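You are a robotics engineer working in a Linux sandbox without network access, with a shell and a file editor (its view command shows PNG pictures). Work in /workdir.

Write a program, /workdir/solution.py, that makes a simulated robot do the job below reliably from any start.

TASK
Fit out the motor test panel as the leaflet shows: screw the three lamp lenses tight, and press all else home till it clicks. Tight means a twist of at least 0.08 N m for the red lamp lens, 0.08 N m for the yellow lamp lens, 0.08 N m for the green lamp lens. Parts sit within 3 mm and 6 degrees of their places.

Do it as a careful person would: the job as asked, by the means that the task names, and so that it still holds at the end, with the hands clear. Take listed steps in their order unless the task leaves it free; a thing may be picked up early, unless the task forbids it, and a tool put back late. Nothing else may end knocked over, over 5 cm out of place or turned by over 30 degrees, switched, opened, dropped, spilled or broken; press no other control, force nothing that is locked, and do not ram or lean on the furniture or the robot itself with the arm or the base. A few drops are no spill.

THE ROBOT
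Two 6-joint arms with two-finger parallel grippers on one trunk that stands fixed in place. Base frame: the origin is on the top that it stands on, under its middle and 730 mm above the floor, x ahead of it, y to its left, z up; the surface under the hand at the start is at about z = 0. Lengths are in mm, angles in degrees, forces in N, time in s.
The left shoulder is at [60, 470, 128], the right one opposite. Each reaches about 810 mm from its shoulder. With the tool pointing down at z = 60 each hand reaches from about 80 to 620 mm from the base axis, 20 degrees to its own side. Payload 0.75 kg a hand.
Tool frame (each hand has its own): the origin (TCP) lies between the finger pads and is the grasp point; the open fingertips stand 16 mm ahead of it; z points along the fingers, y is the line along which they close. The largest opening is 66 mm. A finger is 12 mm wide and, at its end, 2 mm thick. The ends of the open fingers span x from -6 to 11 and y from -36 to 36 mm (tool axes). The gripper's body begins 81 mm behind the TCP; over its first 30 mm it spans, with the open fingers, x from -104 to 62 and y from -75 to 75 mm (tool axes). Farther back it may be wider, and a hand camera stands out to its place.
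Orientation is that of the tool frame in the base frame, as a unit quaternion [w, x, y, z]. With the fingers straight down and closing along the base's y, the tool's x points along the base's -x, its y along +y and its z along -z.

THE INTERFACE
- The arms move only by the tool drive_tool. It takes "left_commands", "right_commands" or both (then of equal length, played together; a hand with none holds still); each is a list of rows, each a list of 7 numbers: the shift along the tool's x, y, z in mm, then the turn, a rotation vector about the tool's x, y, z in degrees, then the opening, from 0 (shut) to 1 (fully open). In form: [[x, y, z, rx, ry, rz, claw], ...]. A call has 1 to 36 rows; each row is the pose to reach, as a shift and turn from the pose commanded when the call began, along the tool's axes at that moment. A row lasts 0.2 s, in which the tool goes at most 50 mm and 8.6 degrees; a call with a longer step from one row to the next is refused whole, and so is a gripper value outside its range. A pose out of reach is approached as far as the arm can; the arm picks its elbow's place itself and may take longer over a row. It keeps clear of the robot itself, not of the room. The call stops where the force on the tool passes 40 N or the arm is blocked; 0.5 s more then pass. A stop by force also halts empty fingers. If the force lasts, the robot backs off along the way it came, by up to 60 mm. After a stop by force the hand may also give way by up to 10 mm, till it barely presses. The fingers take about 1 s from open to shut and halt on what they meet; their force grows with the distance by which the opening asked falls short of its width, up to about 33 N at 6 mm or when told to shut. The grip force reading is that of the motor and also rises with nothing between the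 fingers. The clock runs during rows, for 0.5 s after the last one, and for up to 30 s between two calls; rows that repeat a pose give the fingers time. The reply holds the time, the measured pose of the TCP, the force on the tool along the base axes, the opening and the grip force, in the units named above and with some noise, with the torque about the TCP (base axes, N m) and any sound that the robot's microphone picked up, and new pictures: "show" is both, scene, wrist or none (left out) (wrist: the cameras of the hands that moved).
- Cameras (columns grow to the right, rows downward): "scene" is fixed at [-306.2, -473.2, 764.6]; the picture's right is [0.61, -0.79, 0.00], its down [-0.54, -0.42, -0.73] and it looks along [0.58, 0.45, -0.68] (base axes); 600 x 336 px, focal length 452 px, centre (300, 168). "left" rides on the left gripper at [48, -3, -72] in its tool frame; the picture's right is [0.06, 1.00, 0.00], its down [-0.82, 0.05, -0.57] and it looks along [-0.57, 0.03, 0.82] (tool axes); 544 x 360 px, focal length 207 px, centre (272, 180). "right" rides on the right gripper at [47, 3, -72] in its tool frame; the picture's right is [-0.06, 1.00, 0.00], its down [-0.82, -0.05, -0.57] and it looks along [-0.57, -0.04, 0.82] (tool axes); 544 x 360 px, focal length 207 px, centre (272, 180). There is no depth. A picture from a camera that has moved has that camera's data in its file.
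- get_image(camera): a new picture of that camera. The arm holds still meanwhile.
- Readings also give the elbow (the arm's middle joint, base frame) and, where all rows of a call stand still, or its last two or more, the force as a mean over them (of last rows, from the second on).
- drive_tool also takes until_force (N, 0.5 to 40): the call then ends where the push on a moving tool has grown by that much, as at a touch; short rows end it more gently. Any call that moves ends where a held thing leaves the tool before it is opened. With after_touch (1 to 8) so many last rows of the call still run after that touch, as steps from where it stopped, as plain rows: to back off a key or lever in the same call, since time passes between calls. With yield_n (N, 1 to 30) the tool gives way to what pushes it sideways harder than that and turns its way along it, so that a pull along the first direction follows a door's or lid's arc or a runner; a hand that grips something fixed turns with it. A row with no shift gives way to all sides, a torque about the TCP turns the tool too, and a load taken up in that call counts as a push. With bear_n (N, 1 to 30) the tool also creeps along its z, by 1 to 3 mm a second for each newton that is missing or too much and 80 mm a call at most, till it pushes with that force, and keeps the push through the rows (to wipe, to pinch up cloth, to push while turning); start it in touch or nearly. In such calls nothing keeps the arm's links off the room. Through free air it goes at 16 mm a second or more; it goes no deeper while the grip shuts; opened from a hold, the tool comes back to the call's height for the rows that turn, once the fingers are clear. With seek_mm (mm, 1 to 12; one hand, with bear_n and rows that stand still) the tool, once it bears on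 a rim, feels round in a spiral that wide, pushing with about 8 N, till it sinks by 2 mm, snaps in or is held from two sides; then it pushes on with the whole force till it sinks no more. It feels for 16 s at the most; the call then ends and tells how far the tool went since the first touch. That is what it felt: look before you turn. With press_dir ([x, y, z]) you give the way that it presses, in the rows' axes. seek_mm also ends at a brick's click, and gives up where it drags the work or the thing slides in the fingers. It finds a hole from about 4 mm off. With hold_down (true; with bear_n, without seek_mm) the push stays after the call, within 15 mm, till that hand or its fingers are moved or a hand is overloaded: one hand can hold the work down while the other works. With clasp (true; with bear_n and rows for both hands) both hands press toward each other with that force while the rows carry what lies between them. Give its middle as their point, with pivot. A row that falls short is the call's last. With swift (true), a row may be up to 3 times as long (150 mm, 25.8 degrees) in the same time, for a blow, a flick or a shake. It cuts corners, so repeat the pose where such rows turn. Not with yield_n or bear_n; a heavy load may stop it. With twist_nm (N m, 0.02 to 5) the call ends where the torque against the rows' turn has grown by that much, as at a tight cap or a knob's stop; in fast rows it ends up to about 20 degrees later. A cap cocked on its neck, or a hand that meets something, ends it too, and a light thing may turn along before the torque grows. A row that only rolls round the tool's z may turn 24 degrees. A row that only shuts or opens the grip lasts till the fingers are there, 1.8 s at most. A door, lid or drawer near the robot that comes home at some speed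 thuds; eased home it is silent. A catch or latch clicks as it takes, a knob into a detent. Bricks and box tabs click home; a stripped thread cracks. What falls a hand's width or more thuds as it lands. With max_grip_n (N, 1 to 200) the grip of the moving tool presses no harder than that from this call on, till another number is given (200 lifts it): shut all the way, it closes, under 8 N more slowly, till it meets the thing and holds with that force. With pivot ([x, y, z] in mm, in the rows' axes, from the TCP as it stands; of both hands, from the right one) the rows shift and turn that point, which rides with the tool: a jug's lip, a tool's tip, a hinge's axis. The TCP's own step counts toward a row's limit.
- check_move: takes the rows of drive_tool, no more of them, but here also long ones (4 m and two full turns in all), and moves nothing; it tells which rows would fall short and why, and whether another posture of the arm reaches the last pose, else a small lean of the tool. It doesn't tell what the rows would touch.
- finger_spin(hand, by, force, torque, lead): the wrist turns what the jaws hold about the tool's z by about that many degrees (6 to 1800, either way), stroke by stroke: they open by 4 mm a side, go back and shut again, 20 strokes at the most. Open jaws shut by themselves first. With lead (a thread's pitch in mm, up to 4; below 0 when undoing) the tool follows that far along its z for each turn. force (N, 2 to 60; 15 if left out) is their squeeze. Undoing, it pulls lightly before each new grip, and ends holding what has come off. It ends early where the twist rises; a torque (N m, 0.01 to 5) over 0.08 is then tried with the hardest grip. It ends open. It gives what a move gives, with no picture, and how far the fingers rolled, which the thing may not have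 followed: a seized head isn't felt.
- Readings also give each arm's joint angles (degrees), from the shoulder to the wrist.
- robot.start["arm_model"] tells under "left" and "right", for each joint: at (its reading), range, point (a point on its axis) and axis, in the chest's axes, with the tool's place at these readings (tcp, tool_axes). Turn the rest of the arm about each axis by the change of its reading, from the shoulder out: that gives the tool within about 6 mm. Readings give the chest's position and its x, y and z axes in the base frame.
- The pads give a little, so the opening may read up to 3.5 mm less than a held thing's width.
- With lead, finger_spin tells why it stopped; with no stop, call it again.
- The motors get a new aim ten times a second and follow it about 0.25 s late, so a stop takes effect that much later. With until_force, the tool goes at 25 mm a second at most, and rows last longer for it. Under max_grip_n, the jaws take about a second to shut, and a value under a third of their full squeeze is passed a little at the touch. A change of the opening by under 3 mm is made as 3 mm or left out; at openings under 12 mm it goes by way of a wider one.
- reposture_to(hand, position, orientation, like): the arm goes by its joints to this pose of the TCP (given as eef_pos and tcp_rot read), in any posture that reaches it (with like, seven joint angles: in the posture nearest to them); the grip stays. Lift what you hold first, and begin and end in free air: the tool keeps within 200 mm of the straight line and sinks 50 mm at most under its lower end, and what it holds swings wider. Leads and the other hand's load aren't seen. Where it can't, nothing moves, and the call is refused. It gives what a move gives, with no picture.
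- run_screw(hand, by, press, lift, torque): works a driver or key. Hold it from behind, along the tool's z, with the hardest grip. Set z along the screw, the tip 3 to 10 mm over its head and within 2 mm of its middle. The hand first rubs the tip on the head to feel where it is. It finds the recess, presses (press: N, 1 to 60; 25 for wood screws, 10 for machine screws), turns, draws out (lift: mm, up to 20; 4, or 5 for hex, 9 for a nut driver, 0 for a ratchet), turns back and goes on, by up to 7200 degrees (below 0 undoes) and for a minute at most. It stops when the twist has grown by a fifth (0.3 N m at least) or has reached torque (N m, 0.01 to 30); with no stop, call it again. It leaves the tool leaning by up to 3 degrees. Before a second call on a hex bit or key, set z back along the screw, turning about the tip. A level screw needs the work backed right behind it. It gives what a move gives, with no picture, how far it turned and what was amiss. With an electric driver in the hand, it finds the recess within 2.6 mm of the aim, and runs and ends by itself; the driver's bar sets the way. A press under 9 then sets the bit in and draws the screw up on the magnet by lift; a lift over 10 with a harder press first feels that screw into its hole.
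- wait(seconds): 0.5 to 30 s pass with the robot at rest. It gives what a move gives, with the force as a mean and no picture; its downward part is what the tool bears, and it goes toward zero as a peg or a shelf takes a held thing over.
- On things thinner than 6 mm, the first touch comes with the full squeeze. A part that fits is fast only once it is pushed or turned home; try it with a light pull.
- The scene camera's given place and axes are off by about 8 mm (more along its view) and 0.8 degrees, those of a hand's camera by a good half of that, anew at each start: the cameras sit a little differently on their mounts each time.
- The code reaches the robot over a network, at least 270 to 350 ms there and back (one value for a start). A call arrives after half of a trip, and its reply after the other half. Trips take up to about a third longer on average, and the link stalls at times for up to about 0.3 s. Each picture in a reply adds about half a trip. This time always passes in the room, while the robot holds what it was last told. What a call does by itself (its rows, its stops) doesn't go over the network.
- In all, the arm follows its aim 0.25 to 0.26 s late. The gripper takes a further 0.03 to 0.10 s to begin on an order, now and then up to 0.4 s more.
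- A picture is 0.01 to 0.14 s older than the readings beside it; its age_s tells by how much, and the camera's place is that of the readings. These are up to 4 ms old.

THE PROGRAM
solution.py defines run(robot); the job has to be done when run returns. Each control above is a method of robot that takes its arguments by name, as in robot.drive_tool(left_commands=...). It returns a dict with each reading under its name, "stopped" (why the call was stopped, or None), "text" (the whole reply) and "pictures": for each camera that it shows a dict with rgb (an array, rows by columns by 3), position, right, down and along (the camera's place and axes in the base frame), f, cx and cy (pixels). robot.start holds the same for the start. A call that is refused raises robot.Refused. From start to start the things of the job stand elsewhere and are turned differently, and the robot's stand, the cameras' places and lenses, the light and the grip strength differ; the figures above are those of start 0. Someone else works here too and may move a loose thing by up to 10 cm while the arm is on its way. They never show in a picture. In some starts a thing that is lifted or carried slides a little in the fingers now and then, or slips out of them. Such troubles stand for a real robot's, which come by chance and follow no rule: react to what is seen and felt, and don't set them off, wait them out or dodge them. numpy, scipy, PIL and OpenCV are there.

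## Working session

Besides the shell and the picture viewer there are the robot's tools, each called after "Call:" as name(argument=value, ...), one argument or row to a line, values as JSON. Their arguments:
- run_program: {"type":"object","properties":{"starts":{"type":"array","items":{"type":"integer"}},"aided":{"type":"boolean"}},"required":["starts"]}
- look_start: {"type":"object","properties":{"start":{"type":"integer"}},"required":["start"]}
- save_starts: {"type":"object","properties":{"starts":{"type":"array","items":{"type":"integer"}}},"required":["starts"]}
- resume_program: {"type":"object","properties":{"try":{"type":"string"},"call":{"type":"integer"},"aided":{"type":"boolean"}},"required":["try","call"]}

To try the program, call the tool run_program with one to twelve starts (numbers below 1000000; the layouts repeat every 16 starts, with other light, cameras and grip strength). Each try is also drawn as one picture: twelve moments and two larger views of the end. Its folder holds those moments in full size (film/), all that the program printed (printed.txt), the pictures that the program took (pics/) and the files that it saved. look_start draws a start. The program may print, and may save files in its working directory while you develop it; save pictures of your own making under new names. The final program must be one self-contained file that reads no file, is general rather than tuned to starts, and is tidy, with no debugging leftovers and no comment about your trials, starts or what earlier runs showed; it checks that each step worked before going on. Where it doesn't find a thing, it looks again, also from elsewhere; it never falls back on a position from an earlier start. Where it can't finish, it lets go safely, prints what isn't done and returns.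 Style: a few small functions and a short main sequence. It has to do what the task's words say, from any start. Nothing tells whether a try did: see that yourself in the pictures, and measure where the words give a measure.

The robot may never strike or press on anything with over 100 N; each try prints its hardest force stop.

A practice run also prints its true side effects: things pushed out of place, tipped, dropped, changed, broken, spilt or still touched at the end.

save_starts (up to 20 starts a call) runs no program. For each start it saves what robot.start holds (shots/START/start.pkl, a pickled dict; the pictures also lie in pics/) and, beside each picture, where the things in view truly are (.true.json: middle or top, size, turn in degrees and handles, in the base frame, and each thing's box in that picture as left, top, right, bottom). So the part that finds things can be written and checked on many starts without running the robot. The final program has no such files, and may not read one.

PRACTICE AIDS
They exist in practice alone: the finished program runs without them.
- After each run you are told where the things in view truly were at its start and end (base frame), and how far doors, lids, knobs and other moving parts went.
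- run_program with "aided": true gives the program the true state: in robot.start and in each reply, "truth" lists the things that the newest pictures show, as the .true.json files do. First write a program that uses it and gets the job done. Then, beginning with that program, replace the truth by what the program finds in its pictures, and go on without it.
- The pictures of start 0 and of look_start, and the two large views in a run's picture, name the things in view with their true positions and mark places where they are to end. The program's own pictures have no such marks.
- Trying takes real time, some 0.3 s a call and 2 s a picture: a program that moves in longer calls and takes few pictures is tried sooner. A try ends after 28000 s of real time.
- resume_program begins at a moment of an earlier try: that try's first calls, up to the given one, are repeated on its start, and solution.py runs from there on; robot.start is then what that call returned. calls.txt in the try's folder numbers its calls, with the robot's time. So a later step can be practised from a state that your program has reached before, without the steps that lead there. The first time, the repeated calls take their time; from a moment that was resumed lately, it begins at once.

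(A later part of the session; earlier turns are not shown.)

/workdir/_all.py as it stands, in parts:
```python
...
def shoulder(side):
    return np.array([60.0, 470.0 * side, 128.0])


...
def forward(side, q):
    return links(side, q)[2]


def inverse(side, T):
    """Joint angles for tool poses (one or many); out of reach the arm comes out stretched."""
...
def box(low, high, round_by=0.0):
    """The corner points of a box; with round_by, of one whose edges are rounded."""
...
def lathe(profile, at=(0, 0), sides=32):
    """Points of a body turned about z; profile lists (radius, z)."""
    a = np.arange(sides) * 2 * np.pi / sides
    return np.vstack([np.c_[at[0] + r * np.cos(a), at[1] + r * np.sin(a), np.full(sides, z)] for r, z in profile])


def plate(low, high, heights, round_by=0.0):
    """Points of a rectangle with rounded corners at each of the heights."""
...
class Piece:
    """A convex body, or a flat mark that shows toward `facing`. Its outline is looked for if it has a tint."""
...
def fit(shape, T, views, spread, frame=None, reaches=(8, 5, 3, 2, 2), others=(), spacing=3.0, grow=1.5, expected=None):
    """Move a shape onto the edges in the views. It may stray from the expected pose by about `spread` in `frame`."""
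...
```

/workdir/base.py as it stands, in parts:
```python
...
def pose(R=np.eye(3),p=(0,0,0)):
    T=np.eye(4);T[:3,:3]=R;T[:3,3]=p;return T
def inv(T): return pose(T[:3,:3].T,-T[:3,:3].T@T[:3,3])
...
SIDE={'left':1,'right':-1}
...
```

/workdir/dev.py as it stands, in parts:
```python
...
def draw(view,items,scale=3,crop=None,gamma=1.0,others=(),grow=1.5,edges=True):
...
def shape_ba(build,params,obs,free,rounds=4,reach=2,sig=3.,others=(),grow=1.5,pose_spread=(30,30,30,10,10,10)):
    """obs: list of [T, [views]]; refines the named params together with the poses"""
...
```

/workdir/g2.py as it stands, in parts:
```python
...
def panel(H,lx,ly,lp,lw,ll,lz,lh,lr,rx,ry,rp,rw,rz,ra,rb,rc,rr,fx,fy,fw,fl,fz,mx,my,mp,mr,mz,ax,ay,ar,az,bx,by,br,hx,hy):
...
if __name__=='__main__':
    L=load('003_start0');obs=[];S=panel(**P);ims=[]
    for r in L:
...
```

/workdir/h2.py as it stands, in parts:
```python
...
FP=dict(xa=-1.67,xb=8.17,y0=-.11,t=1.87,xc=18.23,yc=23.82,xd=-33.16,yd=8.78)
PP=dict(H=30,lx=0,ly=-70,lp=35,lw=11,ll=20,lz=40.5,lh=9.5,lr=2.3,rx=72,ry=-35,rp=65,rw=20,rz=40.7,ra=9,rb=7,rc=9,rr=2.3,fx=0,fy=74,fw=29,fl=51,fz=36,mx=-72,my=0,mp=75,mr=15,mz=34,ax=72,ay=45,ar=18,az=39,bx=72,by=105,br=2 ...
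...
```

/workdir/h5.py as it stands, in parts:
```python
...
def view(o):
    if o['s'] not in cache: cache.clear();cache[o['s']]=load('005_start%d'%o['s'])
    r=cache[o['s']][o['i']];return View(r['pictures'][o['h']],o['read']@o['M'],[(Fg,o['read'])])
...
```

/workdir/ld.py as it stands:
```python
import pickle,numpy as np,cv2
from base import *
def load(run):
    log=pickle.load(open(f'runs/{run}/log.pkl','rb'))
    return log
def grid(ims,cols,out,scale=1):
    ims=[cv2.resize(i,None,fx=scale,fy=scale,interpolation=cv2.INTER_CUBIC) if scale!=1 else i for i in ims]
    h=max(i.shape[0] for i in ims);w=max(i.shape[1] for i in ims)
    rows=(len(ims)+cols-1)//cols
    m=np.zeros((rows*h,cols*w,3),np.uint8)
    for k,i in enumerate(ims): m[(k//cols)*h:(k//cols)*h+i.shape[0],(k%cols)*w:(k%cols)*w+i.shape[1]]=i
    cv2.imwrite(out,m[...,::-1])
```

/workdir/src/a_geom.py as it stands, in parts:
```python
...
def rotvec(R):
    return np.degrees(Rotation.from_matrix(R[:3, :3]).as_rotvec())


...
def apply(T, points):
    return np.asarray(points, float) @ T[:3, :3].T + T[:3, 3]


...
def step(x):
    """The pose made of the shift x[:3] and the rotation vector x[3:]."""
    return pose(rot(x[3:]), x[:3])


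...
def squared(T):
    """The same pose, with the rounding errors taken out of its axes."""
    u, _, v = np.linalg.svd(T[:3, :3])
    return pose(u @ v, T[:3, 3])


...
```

```bash
cd /workdir; sed -i 's/^FP=.*/FP=dict(xa=-1.37,xb=8.48,y0=-.11,t=1.85,xc=18.5,yc=23.9,xd=-32.85,yd=8.78)/' h2.py; python3 h2.py | grep -v '^    ' ; python3 h5.py; python3 h3.py
```

```text
16 left [0.77 0.81 0.8  0.85 0.88 0.84 0.84 0.72 0.9  0.89 0.83 0.81 0.8 ] 
16 right [0.79 0.38 0.91 0.94 0.27 0.53 0.92 0.91 0.9  0.89 0.94 0.88 0.9 ] 
1 left [0.8  0.87 0.75 0.69 0.3  0.82 0.86 0.84 0.81 0.84 0.83 0.79 0.8 ] 
1 right [0.91 0.89 0.85 0.8  0.76 0.87 0.84 0.52 0.92 0.91 0.89 0.9  0.93] 
2 left [0.94 0.83 0.94 0.94 0.9  0.78 0.9  0.91 0.86 0.94 0.85 0.81 0.8 ] 
2 right [0.92 0.93 0.92 0.88 0.9  0.95 0.91 0.89 0.9  0.18 0.92 0.24] 
3 left [0.88 0.84 0.88 0.87 0.84 0.84 0.79 0.81 0.84 0.74 0.91 0.82 0.94] 
3 right [0.87 0.16 0.33 0.66 0.23 0.58 0.89 0.78 0.45 0.81 0.85 0.85 0.37] 
4 left [0.78 0.76 0.92 0.92 0.76 0.78 0.78 0.79 0.81 0.76 0.89 0.87 0.8 ] 
4 right [0.85 0.58 0.89 0.92 0.95 0.59 0.93 0.91 0.89 0.86 0.93 0.92 0.36] 
5 left [0.87 0.81 0.83 0.82 0.79 0.84 0.73 0.69 0.91 0.77 0.8  0.82 0.85] 
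5 right [0.89 0.89 0.9  0.93 0.9  0.85 0.93 0.88 0.82 0.91 0.82 0.89 0.89] 
6 left [0.88 0.84 0.78 0.87 0.91 0.78 0.87 0.73 0.8  0.83 0.87 0.83 0.91] 
6 right [0.72 0.87 0.8  0.86 0.88 0.92 0.88 0.84 0.93 0.87 0.87 0.9  0.88] 
7 left [0.94 0.55 0.8  0.9  0.88 0.78 0.16 0.13 0.94 0.82 0.84 0.85 0.91] 
7 right [0.93 0.95 0.91 0.88 0.85 0.9  0.87 0.9  0.88 0.24 0.82 0.85 0.89] 
8 left [0.2  0.9  0.49 0.12 0.84 0.89 0.59 0.43 0.41 0.36 0.91 0.85 0.35] 
8 right [0.91 0.87 0.9  0.9  0.93 0.93 0.91 0.96 0.9  0.88 0.84 0.92 0.91] 
9 left [0.23 0.9  0.93 0.83 0.88 0.95 0.87 0.98 0.82 0.94 0.86 0.28 0.24] 
9 right [0.91 0.9  0.78 0.9  0.41 0.88 0.86 0.95 0.92 0.27 0.34 0.93 0.92] 
10 left [0.91 0.83 0.87 0.87 0.76 0.87 0.86 0.78 0.88 0.73 0.88 0.87 0.88] 
10 right [0.92 0.92 0.92 0.9 ] 
11 left [0.84 0.91 0.87 0.91 0.92 0.85 0.84 0.83 0.88 0.91 0.86 0.92 0.76] 
11 right [0.85 0.93 0.88 0.85] 
(1, 'left') f% cx cy k1% asp% bias [ 0.93 -0.34  7.86 -0.08  1.4  -0.05] [0.32 0.19 1.01 0.07 0.18 0.01] 0.28
(1, 'right') f% cx cy k1% asp% bias [-0.05  0.02  1.46 -0.06  0.2  -0.05] [0.23 0.15 0.75 0.07 0.12 0.01] 0.18
(2, 'left') f% cx cy k1% asp% bias [ 1.16 -0.26  6.67 -0.06  1.03 -0.02] [0.37 0.15 1.22 0.05 0.22 0.01] 0.18
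(2, 'right') f% cx cy k1% asp% bias [ 1.37  0.24  4.28 -0.    0.45 -0.02] [0.56 0.2  1.17 0.08 0.14 0.01] 0.13
(3, 'left') f% cx cy k1% asp% bias [-0.92 -0.07 -1.03 -0.12  0.09 -0.04] [0.56 0.19 0.55 0.09 0.07 0.01] 0.18
(4, 'left') f% cx cy k1% asp% bias [ 0.16 -0.11  3.6  -0.15  0.61 -0.01] [0.32 0.18 1.19 0.08 0.19 0.01] 0.25
(4, 'right') f% cx cy k1% asp% bias [ 2.18  0.35  5.36 -0.1   0.46 -0.01] [0.52 0.18 1.13 0.08 0.12 0.01] 0.21
(5, 'left') f% cx cy k1% asp% bias [-0.05 -0.08  1.16 -0.1   0.11 -0.03] [0.29 0.15 0.6  0.07 0.08 0.01] 0.26
(5, 'right') f% cx cy k1% asp% bias [ 0.43 -0.3   7.39 -0.09  1.41 -0.03] [0.27 0.16 1.08 0.07 0.21 0.01] 0.22
(6, 'left') f% cx cy k1% asp% bias [ 1.05 -0.04  6.6  -0.04  0.9  -0.03] [0.34 0.17 0.92 0.06 0.13 0.01] 0.24
(6, 'right') f% cx cy k1% asp% bias [ 1.97  0.11  6.73  0.03  0.78 -0.03] [0.44 0.16 1.03 0.07 0.13 0.01] 0.2
(7, 'left') f% cx cy k1% asp% bias [ 0.56 -0.36  3.95  0.02  0.58 -0.01] [0.4  0.21 0.91 0.08 0.12 0.01] 0.17
(7, 'right') f% cx cy k1% asp% bias [-0.44  0.07  5.47  0.02  1.32 -0.02] [0.33 0.13 1.31 0.07 0.28 0.01] 0.17
(8, 'right') f% cx cy k1% asp% bias [ 0.22 -0.07  2.89 -0.1   0.47 -0.03] [0.29 0.15 0.92 0.06 0.15 0.01] 0.16
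(9, 'left') f% cx cy k1% asp% bias [ 0.36 -0.02  0.8   0.04  0.08 -0.01] [0.28 0.22 0.93 0.08 0.14 0.01] 0.15
(9, 'right') f% cx cy k1% asp% bias [ 0.47  0.12  7.56  0.03  1.46 -0.01] [0.27 0.12 1.31 0.06 0.28 0.01] 0.17
(10, 'left') f% cx cy k1% asp% bias [-0.53 -0.1  -0.16 -0.08  0.07 -0.05] [0.41 0.15 0.61 0.08 0.08 0.01] 0.19
(11, 'left') f% cx cy k1% asp% bias [ 0.93 -0.25 10.01  0.    1.88 -0.01] [0.42 0.14 1.25 0.06 0.24 0.01] 0.18
(16, 'left') f% cx cy k1% asp% bias [-0.33 -0.2  -0.38  0.1   0.13 -0.06] [0.34 0.16 0.56 0.08 0.08 0.01] 0.23
(16, 'right') f% cx cy k1% asp% bias [ 0.56 -0.17  1.07  0.03 -0.01 -0.02] [0.27 0.18 0.56 0.06 0.1  0.01] 0.14
['off'] LOO rms [0.77 0.97 1.03 0.33 0.3  0.17] mad [0.7  0.82 0.8  0.27 0.25 0.14]
['off', 'gain'] LOO rms [0.87 0.79 1.09 0.35 0.31 0.19] mad [0.63 0.76 0.7  0.28 0.26 0.16]
['off', 'sin'] LOO rms [0.87 0.86 1.22 0.38 0.32 0.23] mad [0.67 0.69 0.72 0.28 0.26 0.19]
['off', 'grav'] LOO rms [0.78 0.97 1.17 0.35 0.3  0.17] mad [0.71 0.83 0.75 0.27 0.26 0.15]
['off', 'gsign'] LOO rms [0.83 1.02 1.02 0.34 0.32 0.18] mad [0.71 0.79 0.82 0.25 0.25 0.15]
['off', 'back'] LOO rms [0.83 0.99 1.14 0.36 0.31 0.19] mad [0.79 0.77 0.86 0.28 0.25 0.15]
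['off', 'basep'] LOO rms [0.69 0.71 0.94 0.3  0.26 0.14] mad [0.54 0.48 0.69 0.21 0.21 0.11]
['off', 'baser'] LOO rms [0.67 0.92 0.85 0.31 0.29 0.15] mad [0.57 0.72 0.6  0.22 0.21 0.14]
['off', 'toolp'] LOO rms [0.89 0.94 1.   0.32 0.29 0.16] mad [0.79 0.73 0.81 0.24 0.24 0.13]
['off', 'toolr'] LOO rms [0.77 0.94 1.01 0.35 0.3  0.18] mad [0.69 0.81 0.79 0.25 0.21 0.14]
['basep', 'baser', 'toolp', 'toolr'] LOO rms [1.68 1.62 2.85 0.47 0.39 0.48] mad [1.07 1.04 2.15 0.33 0.33 0.27]
['off', 'basep', 'baser', 'toolp', 'toolr'] LOO rms [0.62 0.65 0.68 0.31 0.27 0.12] mad [0.5  0.43 0.35 0.2  0.18 0.1 ]
[[-0.39 -0.86  0.22  2.49 -0.93 -2.25 -2.96  1.94  0.47  1.33 -0.51  0.47  0.    0.38 -0.22  0.19  0.09  2.52]
 [ 0.81 -0.15 -0.13 -3.98  0.06  1.1   1.19  1.88 -1.95 -0.79 -0.37  0.75  0.19  0.12  0.17 -0.14  0.03  1.44]
 [-0.06  0.17 -0.25 -1.05  0.15 -0.61 -2.38 -0.47  1.41  0.35  0.14 -0.   -0.25 -0.37  1.27  0.01  0.02 -0.45]
 [-0.17  0.56 -0.61  1.35 -1.06  2.1  -5.25 -1.56 -3.13  0.17 -0.29 -0.24  0.01 -0.16 -0.01 -0.2  -0.02  2.07]
 [ 0.2  -0.18  0.39 -2.75 -0.08  0.47  2.46 -0.81 -0.53  0.7  -0.63 -0.72 -0.41 -0.08  0.38  0.08  0.27 -2.51]
 [ 0.75  0.25 -0.57 -1.25  2.62 -0.07  6.62  1.49 -1.9  -0.08  0.17  0.28  0.43  0.03 -0.98  0.07  0.1  -0.09]
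 [-0.67  1.96 -0.28  3.51 -0.    2.15 -3.02 -3.07  1.71  1.23 -0.98 -0.77 -0.13  0.07  0.06 -0.06 -0.13  0.49]
 [ 1.16  0.95 -0.1  -1.68  0.19 -0.68 -0.28 -0.42 -2.25 -0.31 -0.86  0.64  0.16 -0.02 -0.39 -0.01  0.03 -0.25]
 [-0.22 -0.01  0.15  2.12 -0.42  0.19 -0.18 -1.95 -1.74 -0.27 -0.64 -0.32  0.37  0.26  0.02 -0.02 -0.03  0.08]
 [-0.37  1.13  0.15  1.1   1.57  0.32  3.75  0.55 -2.08 -0.27 -1.34  0.24 -0.18  0.22 -1.26  0.19  0.21  0.21]
 [-0.13  0.56 -0.09  0.84  0.1   0.09 -0.34 -1.7  -3.66  0.75 -0.34 -0.12  0.07  0.05 -1.04 -0.2   0.09  0.03]
 [-0.82 -0.45 -0.64  5.51  3.    0.72  7.69  6.2  -2.42  0.39 -0.17  0.91 -1.26  0.02 -0.84  0.12  0.29  1.59]
 [ 0.68  0.16  0.12 -3.93 -0.55 -0.3  -0.29  2.59 -2.51 -0.69 -0.6   0.7  -0.32  0.03 -0.05 -0.23  0.02  0.62]
 [ 0.2  -0.51 -0.36 -1.61  1.43 -0.38  3.24  0.84 -2.54 -0.62  0.41  0.19 -0.05  0.1   0.05 -0.08 -0.01 -0.42]
 [-0.    0.77 -1.01  0.78 -0.3  -1.56 -5.36  1.79 -2.24 -0.16 -0.3   0.26 -0.06 -0.08  0.7  -0.    0.17  0.99]
 [ 0.19 -1.4   0.1  -0.39 -2.03  0.87 -6.84  0.4  -2.77 -0.96  0.6   0.01 -0.08 -0.06  0.44 -0.19  0.04  1.06]
 [ 0.   -0.23  0.19 -0.04  0.88  0.35  3.57  0.31 -2.64  0.24 -0.22 -0.06 -0.14 -0.13 -0.26  0.1   0.11 -0.39]
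 [-0.16 -0.4   0.56 -0.39 -1.88 -1.59 -4.89 -0.71 -0.5   0.71 -0.57 -0.18 -0.31 -0.03  0.26  0.12  0.29  1.78]
 [-0.06  0.83 -0.43 -1.31 -0.35  0.73 -4.67 -1.09 -2.25 -0.12 -0.57 -0.25  0.3   0.05 -1.07  0.17 -0.06 -0.05]
 [-0.43  0.54  0.12  2.25 -1.25 -1.86 -4.72 -2.12 -3.36  0.29 -0.49 -0.38 -0.12  0.01 -0.91 -0.06  0.07 -1.64]] 
mean [ 0.03  0.18 -0.12  0.08  0.06 -0.01 -0.63  0.2  -1.74  0.09 -0.38  0.07 -0.09  0.02 -0.18 -0.01  0.08  0.35] 
std [0.49 0.74 0.38 2.36 1.29 1.16 4.09 2.05 1.46 0.62 0.45 0.46 0.35 0.16 0.65 0.13 0.11 1.19]
```

```bash
cd /workdir
cat > t1.py <<'E'
from h5 import *
P=dict(PP)
obs=[[o['fitT'],[view(o)]] for o in O if o['match']>.75][::2]
print(len(obs))
bld=lambda **k:panel(**k)[1:]
free=[k for k in P if k not in('hx','hy','lx','ly','lz','mx','mp','my')]
P=shape_ba(bld,P,obs,free,rounds=3,reach=2,grow=2)
pickle.dump(P,open('panelP2.pkl','wb'))
G=[o for o in O if o['s']==2 and o['h']=='right']
ims=[draw(view(o),[(panel(**P),o['fitT'])],3,grow=2,gamma=.8)[:700] for o in G[:2]]
grid(ims,1,'v/a.png')
E
time python3 t1.py | grep -v '^ '
```

```text
125
H=30.43(0.03), lp=34.99(0.01), lw=11.07(0.01), ll=20.06(0.01), lh=9.50(0.01), lr=2.13(0.01), rx=72.08(0.02), ry=-35.05(0.02), rp=64.98(0.02), rw=19.88(0.01), rz=40.79(0.04), ra=8.95(0.03), rb=7.09(0.02), rc=9.00(0.02), rr=2.13(0.01), fx=0.11(0.02), fy=74.03(0.02), fw=28.88(0.01), fl=50.85(0.02), fz=35.80(0.05), mr=15.04(0.01), mz=34.10(0.04), ax=71.75(0.03), ay=45.02(0.03), ar=18.28(0.02), az=38.98(0.06), bx=71.85(0.04), by=105.07(0.04), br=21.37(0.02)
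match [0.79 0.82 0.91 0.86 0.92 0.86 0.81 0.92 0.9  0.89 0.87 0.86 0.85 0.89 0.9  0.84 0.93 0.89 0.77 0.87 0.92 0.92 0.94 0.95 0.91 0.92 0.87 0.88 0.83 0.93 0.89 0.95 0.9  0.92 0.86 0.88 0.86 0.83 0.92
real	0m16.756s
user	0m30.870s
sys	0m0.738s
```

View /workdir/v/a.png

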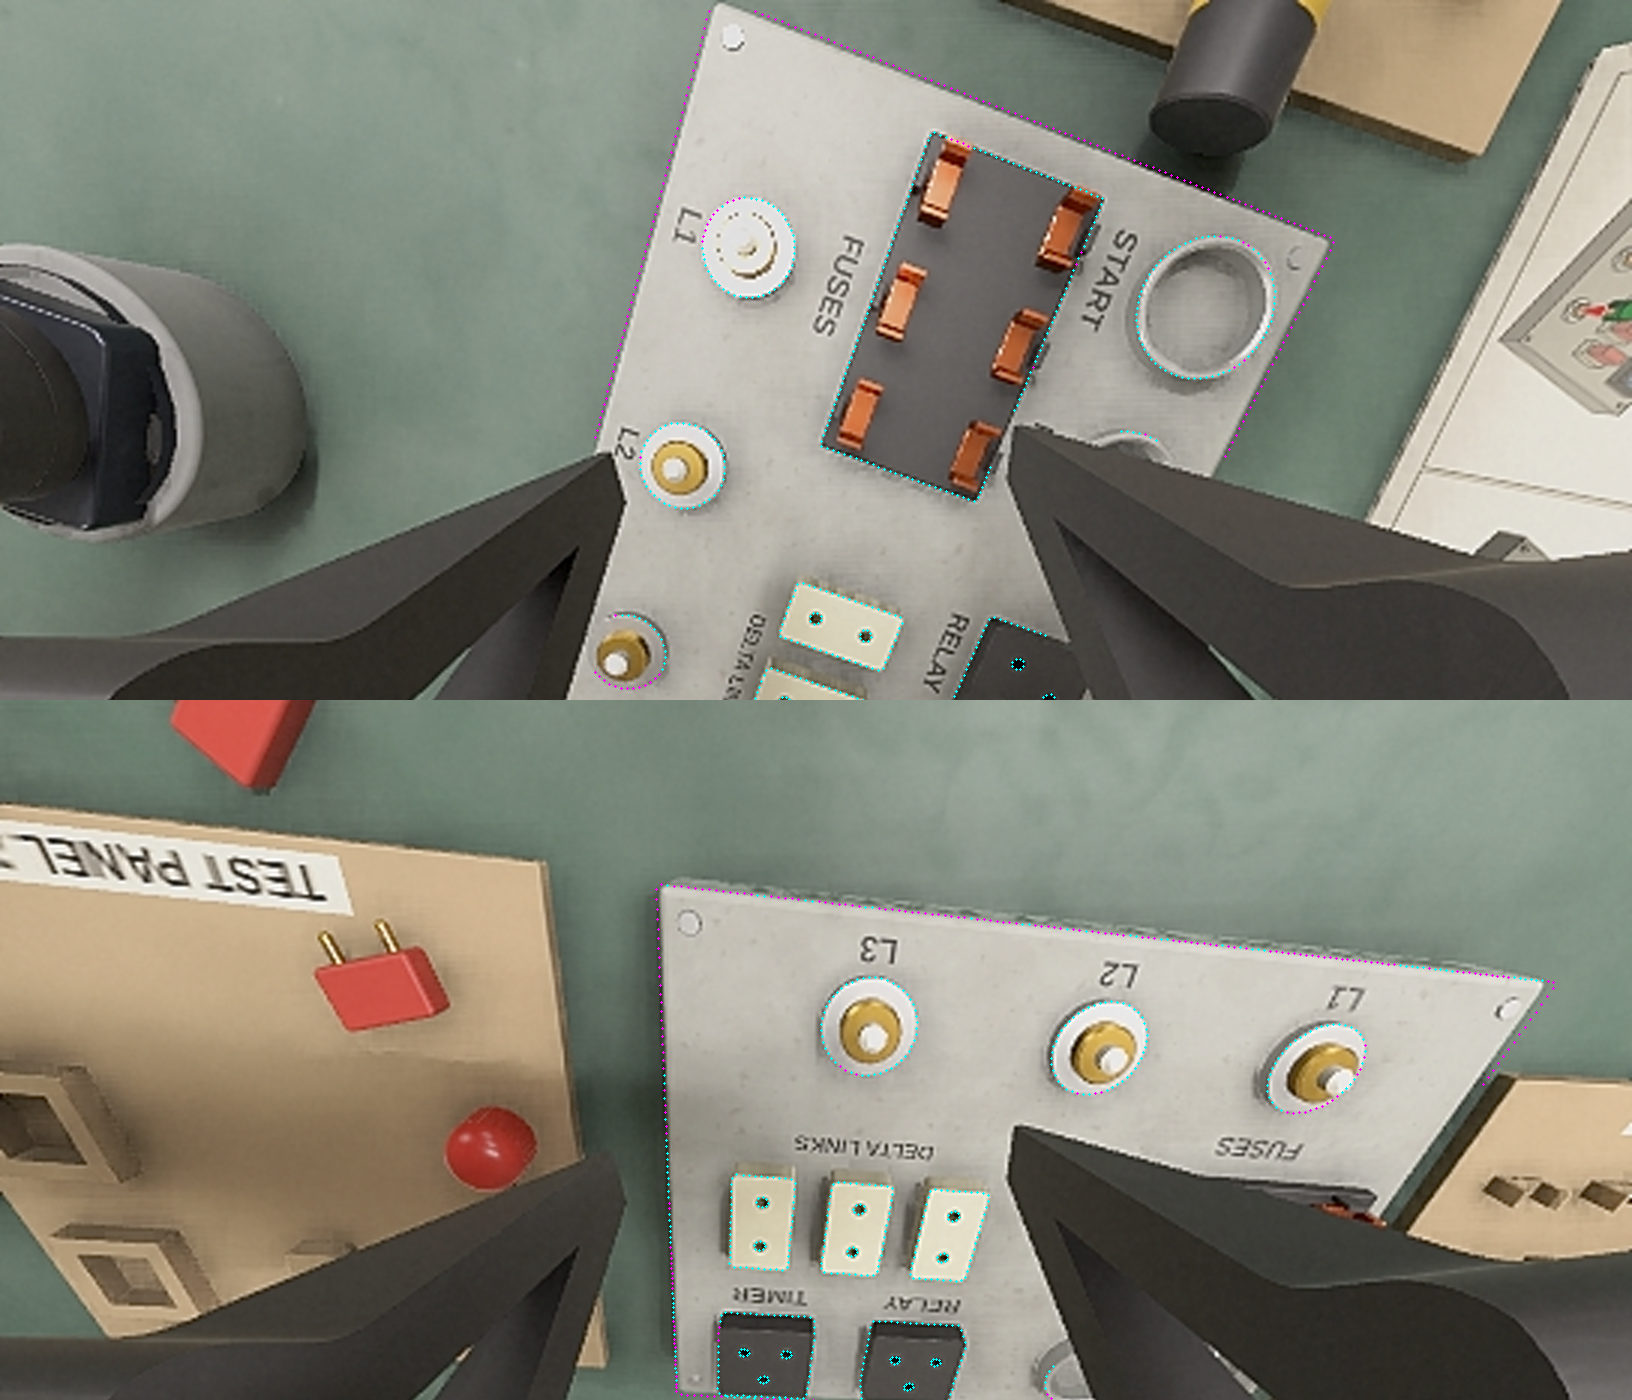

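```bash
cd /workdir; cat > h6.py <<'E'
from h5 import *
def panel2(H,hx,hy,hr,cx,cy,cp,cw,cl,cz,nr,nz,lz=40.5,rz=40.8,fz=35.8,mz=34.1,az=39):
    S=[Piece(box((-hx,-hy,0),(hx,hy,H),hr),'grey')]
    for k in (-1,0,1):
        c=np.array([0,-70+k*35]);e=np.array([20.05,11.05])
        S+=[Piece(plate(c-e,c+e,[H,lz],2)),Piece(plate(c-e,c+e,[lz],2),'light',Z)]
        S+=[Piece(lathe([(2.13,lz)],c+(s*9.5,0),16),'dark',Z) for s in (-1,1)]
        S+=[Piece(lathe([(15,mz)],(-72,k*75)),'light',Z),Piece(lathe([(nr,mz),(nr,nz)],(-72,k*75),16),'brass')]
        for s in (-1,1):
            c=np.array([s*cx,cy+k*cp]);e=np.array([cl,cw])
            S+=[Piece(plate(c-e,c+e,[fz,cz],.2),'brass')]
    for k in (0,1):
        c=np.array([72,-35-k*65])
        S+=[Piece(plate(c-19.9,c+19.9,[H,rz],2),'dark')]+[Piece(lathe([(2.13,rz)],c+o,16),'dark',Z) for o in ((9,0),(-7,9),(-7,-9))]
    S+=[Piece(plate((-28.9,74-50.9),(28.9,74+50.9),[H,fz],1),'dark')]
    S+=[Piece(lathe([(18.3,az)],(72,45)),'light',Z),Piece(lathe([(21.35,az)],(72,105)),'light',Z)]
    return S
P2=dict(H=30.4,hx=105,hy=140,hr=2,cx=21,cy=74,cp=37,cw=9.5,cl=3.5,cz=47,nr=9,nz=43)
if __name__=='__main__':
  obs=[[o['fitT'],[view(o)]] for o in O if o['match']>.75][::3]
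  P=shape_ba(panel2,P2,obs,[k for k in P2 if k!='H'],rounds=4,reach=3,grow=2)
  G=[o for o in O if o['s']==2 and o['h']=='right']
  ims=[draw(view(o),[(panel2(**P),o['fitT'])],3,grow=2,gamma=.8)[:700] for o in G[2:4]]
  grid(ims,1,'v/a.png')
E
time python3 h6.py | grep -v '^ '
```

```text
hx=105.14(0.03), hy=140.10(0.03), hr=4.00(0.07), cx=20.13(0.01), cy=73.99(0.02), cp=36.22(0.02), cw=9.93(0.02), cl=3.69(0.01), cz=46.77(0.05), nr=9.30(0.01), nz=39.78(0.05)
match [0.73 0.75 0.77 0.75 0.68 0.75 0.72 0.72 0.7  0.68 0.68 0.72 0.68 0.7  0.75 0.7  0.75 0.78 0.74 0.8  0.84 0.85 0.8  0.76 0.7  0.66 0.87 0.82 0.78 0.71 0.7  0.67 0.76 0.84 0.87 0.78 0.79 0.73 0.78
real	0m20.785s
user	0m20.262s
sys	0m0.675s
```

View /workdir/v/a.png

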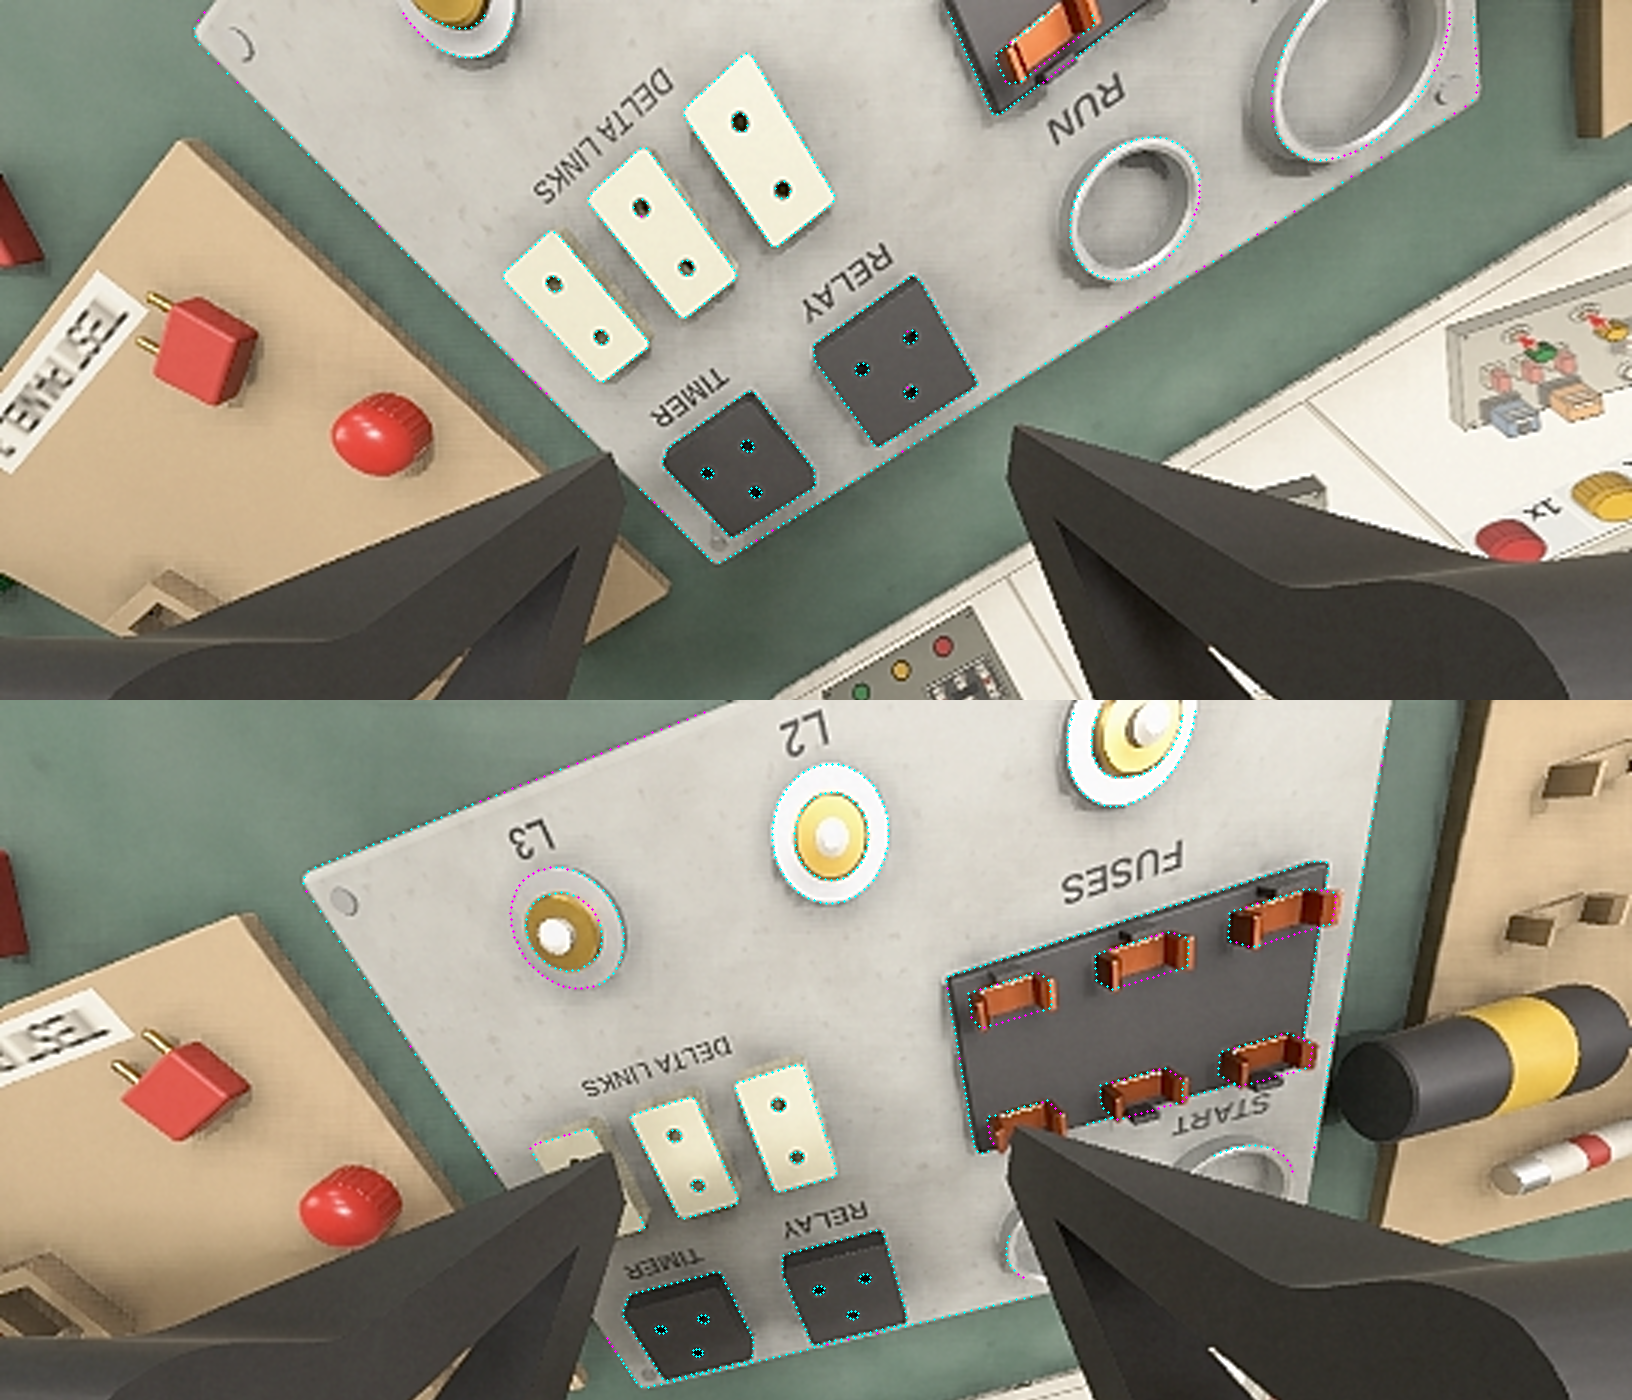

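```bash
cd /workdir; cat > h7.py <<'E'
from h6 import *
S2=panel2(H=30.4,hx=105.1,hy=140.1,hr=4,cx=20,cy=74,cp=36,cw=9.9,cl=3.7,cz=46.8,nr=9.3,nz=39.9)
for p in S2:
    if p.tint=='brass' and abs(p.middle[0])<30: p.tint=None
def bz(z0,hr,H):
    return [Piece(box((-105.1,-140.1,z0),(105.1,140.1,H),hr),'grey')]+S2[1:]
if __name__=='__main__':
  obs=[[o['fitT'],[view(o)]] for o in O if o['match']>.75][::3]
  P=shape_ba(bz,dict(z0=0,hr=4,H=30.4),obs,['z0','hr','H'],rounds=2,reach=2,grow=2)
  for o in O:
    v=view(o);f=fit(S2,o['fitT'],[v],(15,15,15,5,5,5),frame=o['PT'],reaches=(3,2,2),grow=2)
    o.update(fitT=f.T,known=f.known,match=f.match,true=o['PT']@inv(f.T)@o['read'])
  pickle.dump(O,open('calfits2.pkl','wb'));print(np.percentile([o['match'] for o in O],[0,5,20,50,90]))
E
time python3 h7.py | grep -v '^ '
cat > h8.py <<'E'
from dev import *
O=[o for o in pickle.load(open('calfits2.pkl','rb')) if o['match']>.7]
sn=lambda a:np.sin(np.radians(a));cs=lambda a:np.cos(np.radians(a))
def grav(q):
    p=q[1]+q[2];rad=sn(p)*cs(q[4])+cs(p)*sn(q[4])*cs(q[3])
    return np.array([0,(305.85*sn(q[1]+11.2)+300*sn(p)+100*rad)/500,(300*sn(p)+100*rad)/300,-sn(p)*sn(q[3])*sn(q[4]),sn(p)*cs(q[3])*cs(q[4])+cs(p)*sn(q[4]),0])
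def model(o,x,g):
    side=SIDE[o['h']];q=o['qq'];C=pose(p=shoulder(side))
    return C@step(x[6:12])@inv(C)@forward(side,q+x[:6]+g[:6]*grav(q)+g[6:12]*np.sign(o['dq'])+x[18:24]*grav(q)+x[24:30]*np.sign(o['dq']))@step(x[12:18]+g[12:18])
for o in O:
    o['qq']=inverse(SIDE[o['h']],o['read'])
    if np.abs(o['qq']-o['q']).max()>1: o['qq']=o['q']
    C=np.linalg.inv(o['known'])*2
    A=np.eye(6);d=apply(inv(o['PT']),o['true'][:3,3]);A[:3,3:]=np.radians(np.cross(np.eye(3),d).T)
    o['C']=A@C@A.T
    o['Wt']=np.linalg.cholesky(np.linalg.inv(o['C']+np.diag([.2,.2,.2,.06,.06,.06])**2)).T
def err(o,x,g):
    T=model(o,x,g);return np.r_[o['true'][:3,3]-T[:3,3],rotvec(o['true'][:3,:3]@T[:3,:3].T)]
keys=sorted({(o['s'],o['h']) for o in O})
def solve(sx,sg,show=False):
    X_={k:np.zeros(30) for k in keys};g=np.zeros(18);sx=np.array(sx)+1e-4;sg=np.array(sg)+1e-4
    for it in range(3):
        A=np.diag(1/sg**2);b=-g/sg**2;keep={};ld=0;chi=0;E=[];L=[]
        for k in keys:
            G=[o for o in O if (o['s'],o['h'])==k];x=X_[k]
            f=lambda z:np.concatenate([o['Wt']@err(o,z[:30],z[30:]) for o in G])
            z=np.r_[x,g];r=f(z);act=np.r_[sx,sg]>1e-3
            J=np.array([(r-f(z+e*.01))/.01 if a else 0*r for e,a in zip(np.eye(48),act)]).T
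            H=J.T@J;Hi=np.linalg.inv(H[:30,:30]+np.diag(1/sx**2));rn=J[:,:30].T@r-x/sx**2
            K=H[30:,:30]@Hi;A+=H[30:,30:]-K@H[:30,30:];b+=J[:,30:].T@r-K@rn;keep[k]=(Hi,rn,H[:30,30:])
            chi+=r@r+((x/sx)**2).sum();ld+=-np.linalg.slogdet(Hi)[1]+2*np.log(sx).sum()
            for i,o in enumerate(G):
                a=J[6*i:6*i+6,:30];L.append(np.linalg.solve(o['Wt'],np.linalg.solve(np.eye(6)-a@Hi@a.T,r[6*i:6*i+6])))
        dg=np.linalg.solve(A,b);g=g+dg
        for k,(Hi,rn,Hc) in keep.items(): X_[k]=X_[k]+Hi@(rn-Hc@dg)
    print('chi %.0f n %d  cost %.0f'%(chi,6*len(O),chi+ld),'LOO mad',np.median(np.abs(L),0)*1.48,'\n   g',g)
    Xs=np.array(list(X_.values()))
    if show: print(np.round(Xs[:,sx>1e-3],1))
    print('   mean',Xs.mean(0)[sx>1e-3],'\n   rms ',np.sqrt((Xs**2).mean(0))[sx>1e-3])
    return X_,g
z6=[0]*6
if __name__=='__main__':
  print('vision sd',np.median([np.sqrt(np.diag(o['C'])) for o in O],0))
  off=[1,1,1,3,3,3];base=[4,4,4,.7,.7,.7];tool=[2,2,2,1,1,1]
  solve(off+z6*4,z6*2+tool)
  solve(off+base+z6*3,z6*2+tool)
  solve(off+base+z6*3,[1]*12+tool,True)
  solve(off+base+[.5,.5,.5,.2,.2,.2]+z6*2,[1]*12+tool)
  solve(off+base+z6+[0,.3,.3,.3,.3,0]+z6,[1]*12+tool)
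  solve(off+base+z6+z6+[.05]*6,[1]*12+tool)
E
time python3 h8.py
```

```text
z0=0.28(1.02), hr=3.17(0.13), H=29.83(0.09)
match [0.74 0.75 0.79 0.77 0.69 0.74 0.7  0.75 0.71 0.68 0.67 0.72 0.7  0.69 0.75 0.69 0.77 0.8  0.74 0.82 0.88 0.87 0.82 0.79 0.7  0.69 0.86 0.82 0.8  0.71 0.73 0.67 0.76 0.85 0.88 0.81 0.79 0.74 0.77
[0.56 0.65 0.71 0.79 0.87]
vision sd [0.3  0.22 0.21 0.1  0.14 0.05]
chi 4805 n 1302  cost 6077 LOO mad [0.69 0.65 0.65 0.21 0.34 0.09] 
   g [ 0.    0.    0.    0.    0.    0.    0.    0.    0.    0.    0.    0.   -0.08  0.03  0.74 -0.02  0.06  0.52]
   mean [-0.01  0.14  0.16 -0.19  0.02 -0.23] 
   rms  [0.96 0.51 0.7  2.27 1.48 2.42]
chi 1346 n 1302  cost 3058 LOO mad [0.23 0.22 0.2  0.12 0.13 0.07] 
   g [ 0.    0.    0.    0.    0.    0.    0.    0.    0.    0.    0.    0.   -0.04  0.01 -0.17 -0.05  0.05  0.43]
   mean [-0.    0.18  0.01 -0.02  0.17 -0.22  0.41  0.16 -2.57  0.03 -0.29 -0.01] 
   rms  [0.48 0.35 0.34 2.23 1.41 2.35 4.25 2.03 2.78 0.27 0.45 0.24]
chi 1327 n 1302  cost 3040 LOO mad [0.21 0.23 0.21 0.11 0.13 0.07] 
   g [ 0.   -0.05  0.05 -0.01  0.06  0.   -0.   -0.    0.    0.    0.01  0.01 -0.04  0.01 -0.07 -0.05  0.05  0.43]
[[-0.4 -0.  -0.2  2.1 -0.8 -4.2 -2.2  3.7 -0.9  0.4 -0.3  0.2]
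 [ 1.   0.4 -0.1 -4.1  0.1  2.  -0.   2.9 -1.9 -0.3 -0.4  0.5]
 [ 0.1  0.2  0.3 -0.7  0.2  0.5  1.9 -0.8 -2.4 -0.1 -0.3 -0.1]
 [-0.3  0.5 -0.6  1.4 -1.2  3.6 -6.1 -1.1 -2.  -0.  -0.3 -0.2]
 [ 0.6  0.4  0.3 -2.7  0.   3.2  2.4 -1.2 -2.3  0.  -0.7 -0.3]
 [-0.4  0.4 -0.3  1.1  2.6 -6.2  7.  -0.8 -2.2 -0.  -0.4 -0.2]
 [ 0.2  0.2 -0.7 -1.4  2.6  0.2  4.7  1.2 -1.  -0.2  0.6 -0.1]
 [-0.8  0.7  0.1  3.5 -0.1  2.6  0.1 -3.5 -0.7  0.5 -0.4 -0.4]
 [ 0.4  0.5 -0.1 -1.6  0.2  0.   0.7 -0.7 -2.4 -0.1 -0.6 -0.2]
 [-0.4  0.1  0.4  2.1 -0.6 -0.3 -0.6 -1.4 -1.7  0.  -0.5 -0.2]
 [-0.3  0.5  0.2  1.   1.6  0.7  5.2  1.  -2.2  0.1 -0.9  0.1]
 [-0.3 -0.1 -0.1  1.   0.1 -0.5 -0.7 -1.2 -1.3 -0.   0.1 -0.1]
 [-1.1  0.2 -0.8  5.4  3.2 -0.2  9.2  6.5 -4.4 -0.6  0.   0.5]
 [ 0.9  0.6 -0.2 -3.9 -0.2 -0.1 -0.7  2.8 -2.9 -0.5 -0.6  0.4]
 [ 0.7  0.1  0.4 -2.9  0.7 -2.4  4.1 -1.  -1.6  0.4 -0.5 -0.3]
 [ 0.2  0.4 -0.5 -1.7  1.4 -1.3  2.5  0.9 -1.4  0.   0.2  0.1]
 [-0.1 -0.3 -0.5  0.8 -0.2 -2.  -3.4 -0.  -6.3  0.3 -0.2  0.1]
 [ 0.1  0.3 -0.2 -0.4 -2.1  1.5 -7.6 -0.3 -1.8  0.1 -0.1  0.1]
 [-0.1 -0.2  0.2 -0.   0.8  1.   3.2 -0.  -2.9 -0.  -0.   0. ]
 [ 0.1  0.4  0.3 -0.2 -2.   1.  -4.5  0.3 -2.4 -0.2 -0.5  0. ]
 [ 0.1  0.5  0.3 -0.6 -1.9 -2.8 -5.  -0.1 -1.  -0.2 -0.5 -0. ]
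 [-0.1 -0.2 -0.2  0.3  0.9  0.7  2.8 -0.8 -2.   0.1  0.3 -0. ]
 [ 0.2 -0.2 -0.1 -1.2 -0.6  1.3 -2.7 -0.8 -2.8  0.4 -0.1 -0.1]
 [-0.5  0.8  0.2  2.3 -1.3 -3.9 -3.8 -2.4 -1.8  0.4 -0.7 -0.2]]
   mean [-0.01  0.26 -0.07 -0.02  0.15 -0.23  0.27  0.14 -2.17  0.03 -0.28 -0.01] 
   rms  [0.48 0.4  0.35 2.22 1.4  2.35 4.16 2.08 2.46 0.28 0.45 0.24]
chi 900 n 1302  cost 2903 LOO mad [0.23 0.24 0.2  0.1  0.1  0.06] 
   g [ 0.   -0.05 -0.02 -0.03  0.07  0.    0.   -0.    0.01  0.    0.01  0.01 -0.06 -0.02 -0.16 -0.04  0.05  0.43]
   mean [-0.    0.23 -0.01 -0.02  0.17 -0.23  0.33  0.18 -2.31  0.04 -0.29 -0.01 -0.   -0.   -0.   -0.    0.    0.  ] 
   rms  [0.48 0.35 0.34 2.24 1.4  2.35 4.25 2.06 2.59 0.28 0.44 0.24 0.26 0.09 0.22 0.11 0.08 0.01]
chi 1243 n 1302  cost 3075 LOO mad [0.22 0.21 0.2  0.12 0.12 0.07] 
   g [ 0.   -0.02  0.04  0.01  0.05  0.   -0.   -0.01  0.    0.    0.01  0.01 -0.04  0.01 -0.1  -0.05  0.05  0.44]
   mean [-0.01  0.24 -0.06 -0.02  0.16 -0.23  0.23  0.25 -2.31  0.04 -0.29 -0.01 -0.    0.    0.    0.  ] 
   rms  [0.48 0.43 0.34 2.23 1.39 2.35 4.05 2.01 2.54 0.3  0.43 0.24 0.14 0.13 0.12 0.12]
chi 1195 n 1302  cost 3211 LOO mad [0.25 0.24 0.22 0.12 0.13 0.07] 
   g [ 0.   -0.04 -0.02  0.01  0.1   0.   -0.   -0.    0.    0.01  0.01  0.01 -0.03  0.02 -0.06 -0.05  0.05  0.44]
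   mean [-0.01  0.27 -0.01 -0.02  0.14 -0.24  0.15  0.17 -2.09  0.02 -0.29 -0.01 -0.   -0.    0.    0.    0.    0.  ] 
   rms  [0.49 0.4  0.37 2.23 1.39 2.35 4.07 2.1  2.33 0.28 0.44 0.24 0.01 0.01 0.02 0.02 0.03 0.02]
real	0m21.932s
user	0m21.390s
sys	0m0.716s

real	0m36.221s
user	0m36.338s
sys	0m0.060s
```

```bash
cd /workdir
cat > t1.py <<'E'
from dev import *
L=load('003_start0');ims=[]
for r in L:
    t=r['tag']
    if t in ['r%d'%k for k in range(11)]+['l%d'%k for k in range(13,20)]:
        im=r['pictures']['left' if t[0]=='l' else 'right']['rgb'][:240].copy();cv2.putText(im,t,(5,15),0,.5,(255,0,255),1);ims.append(im)
grid(ims,3,'v/a.png')
E
python3 t1.py
```

```text
(no output)
```

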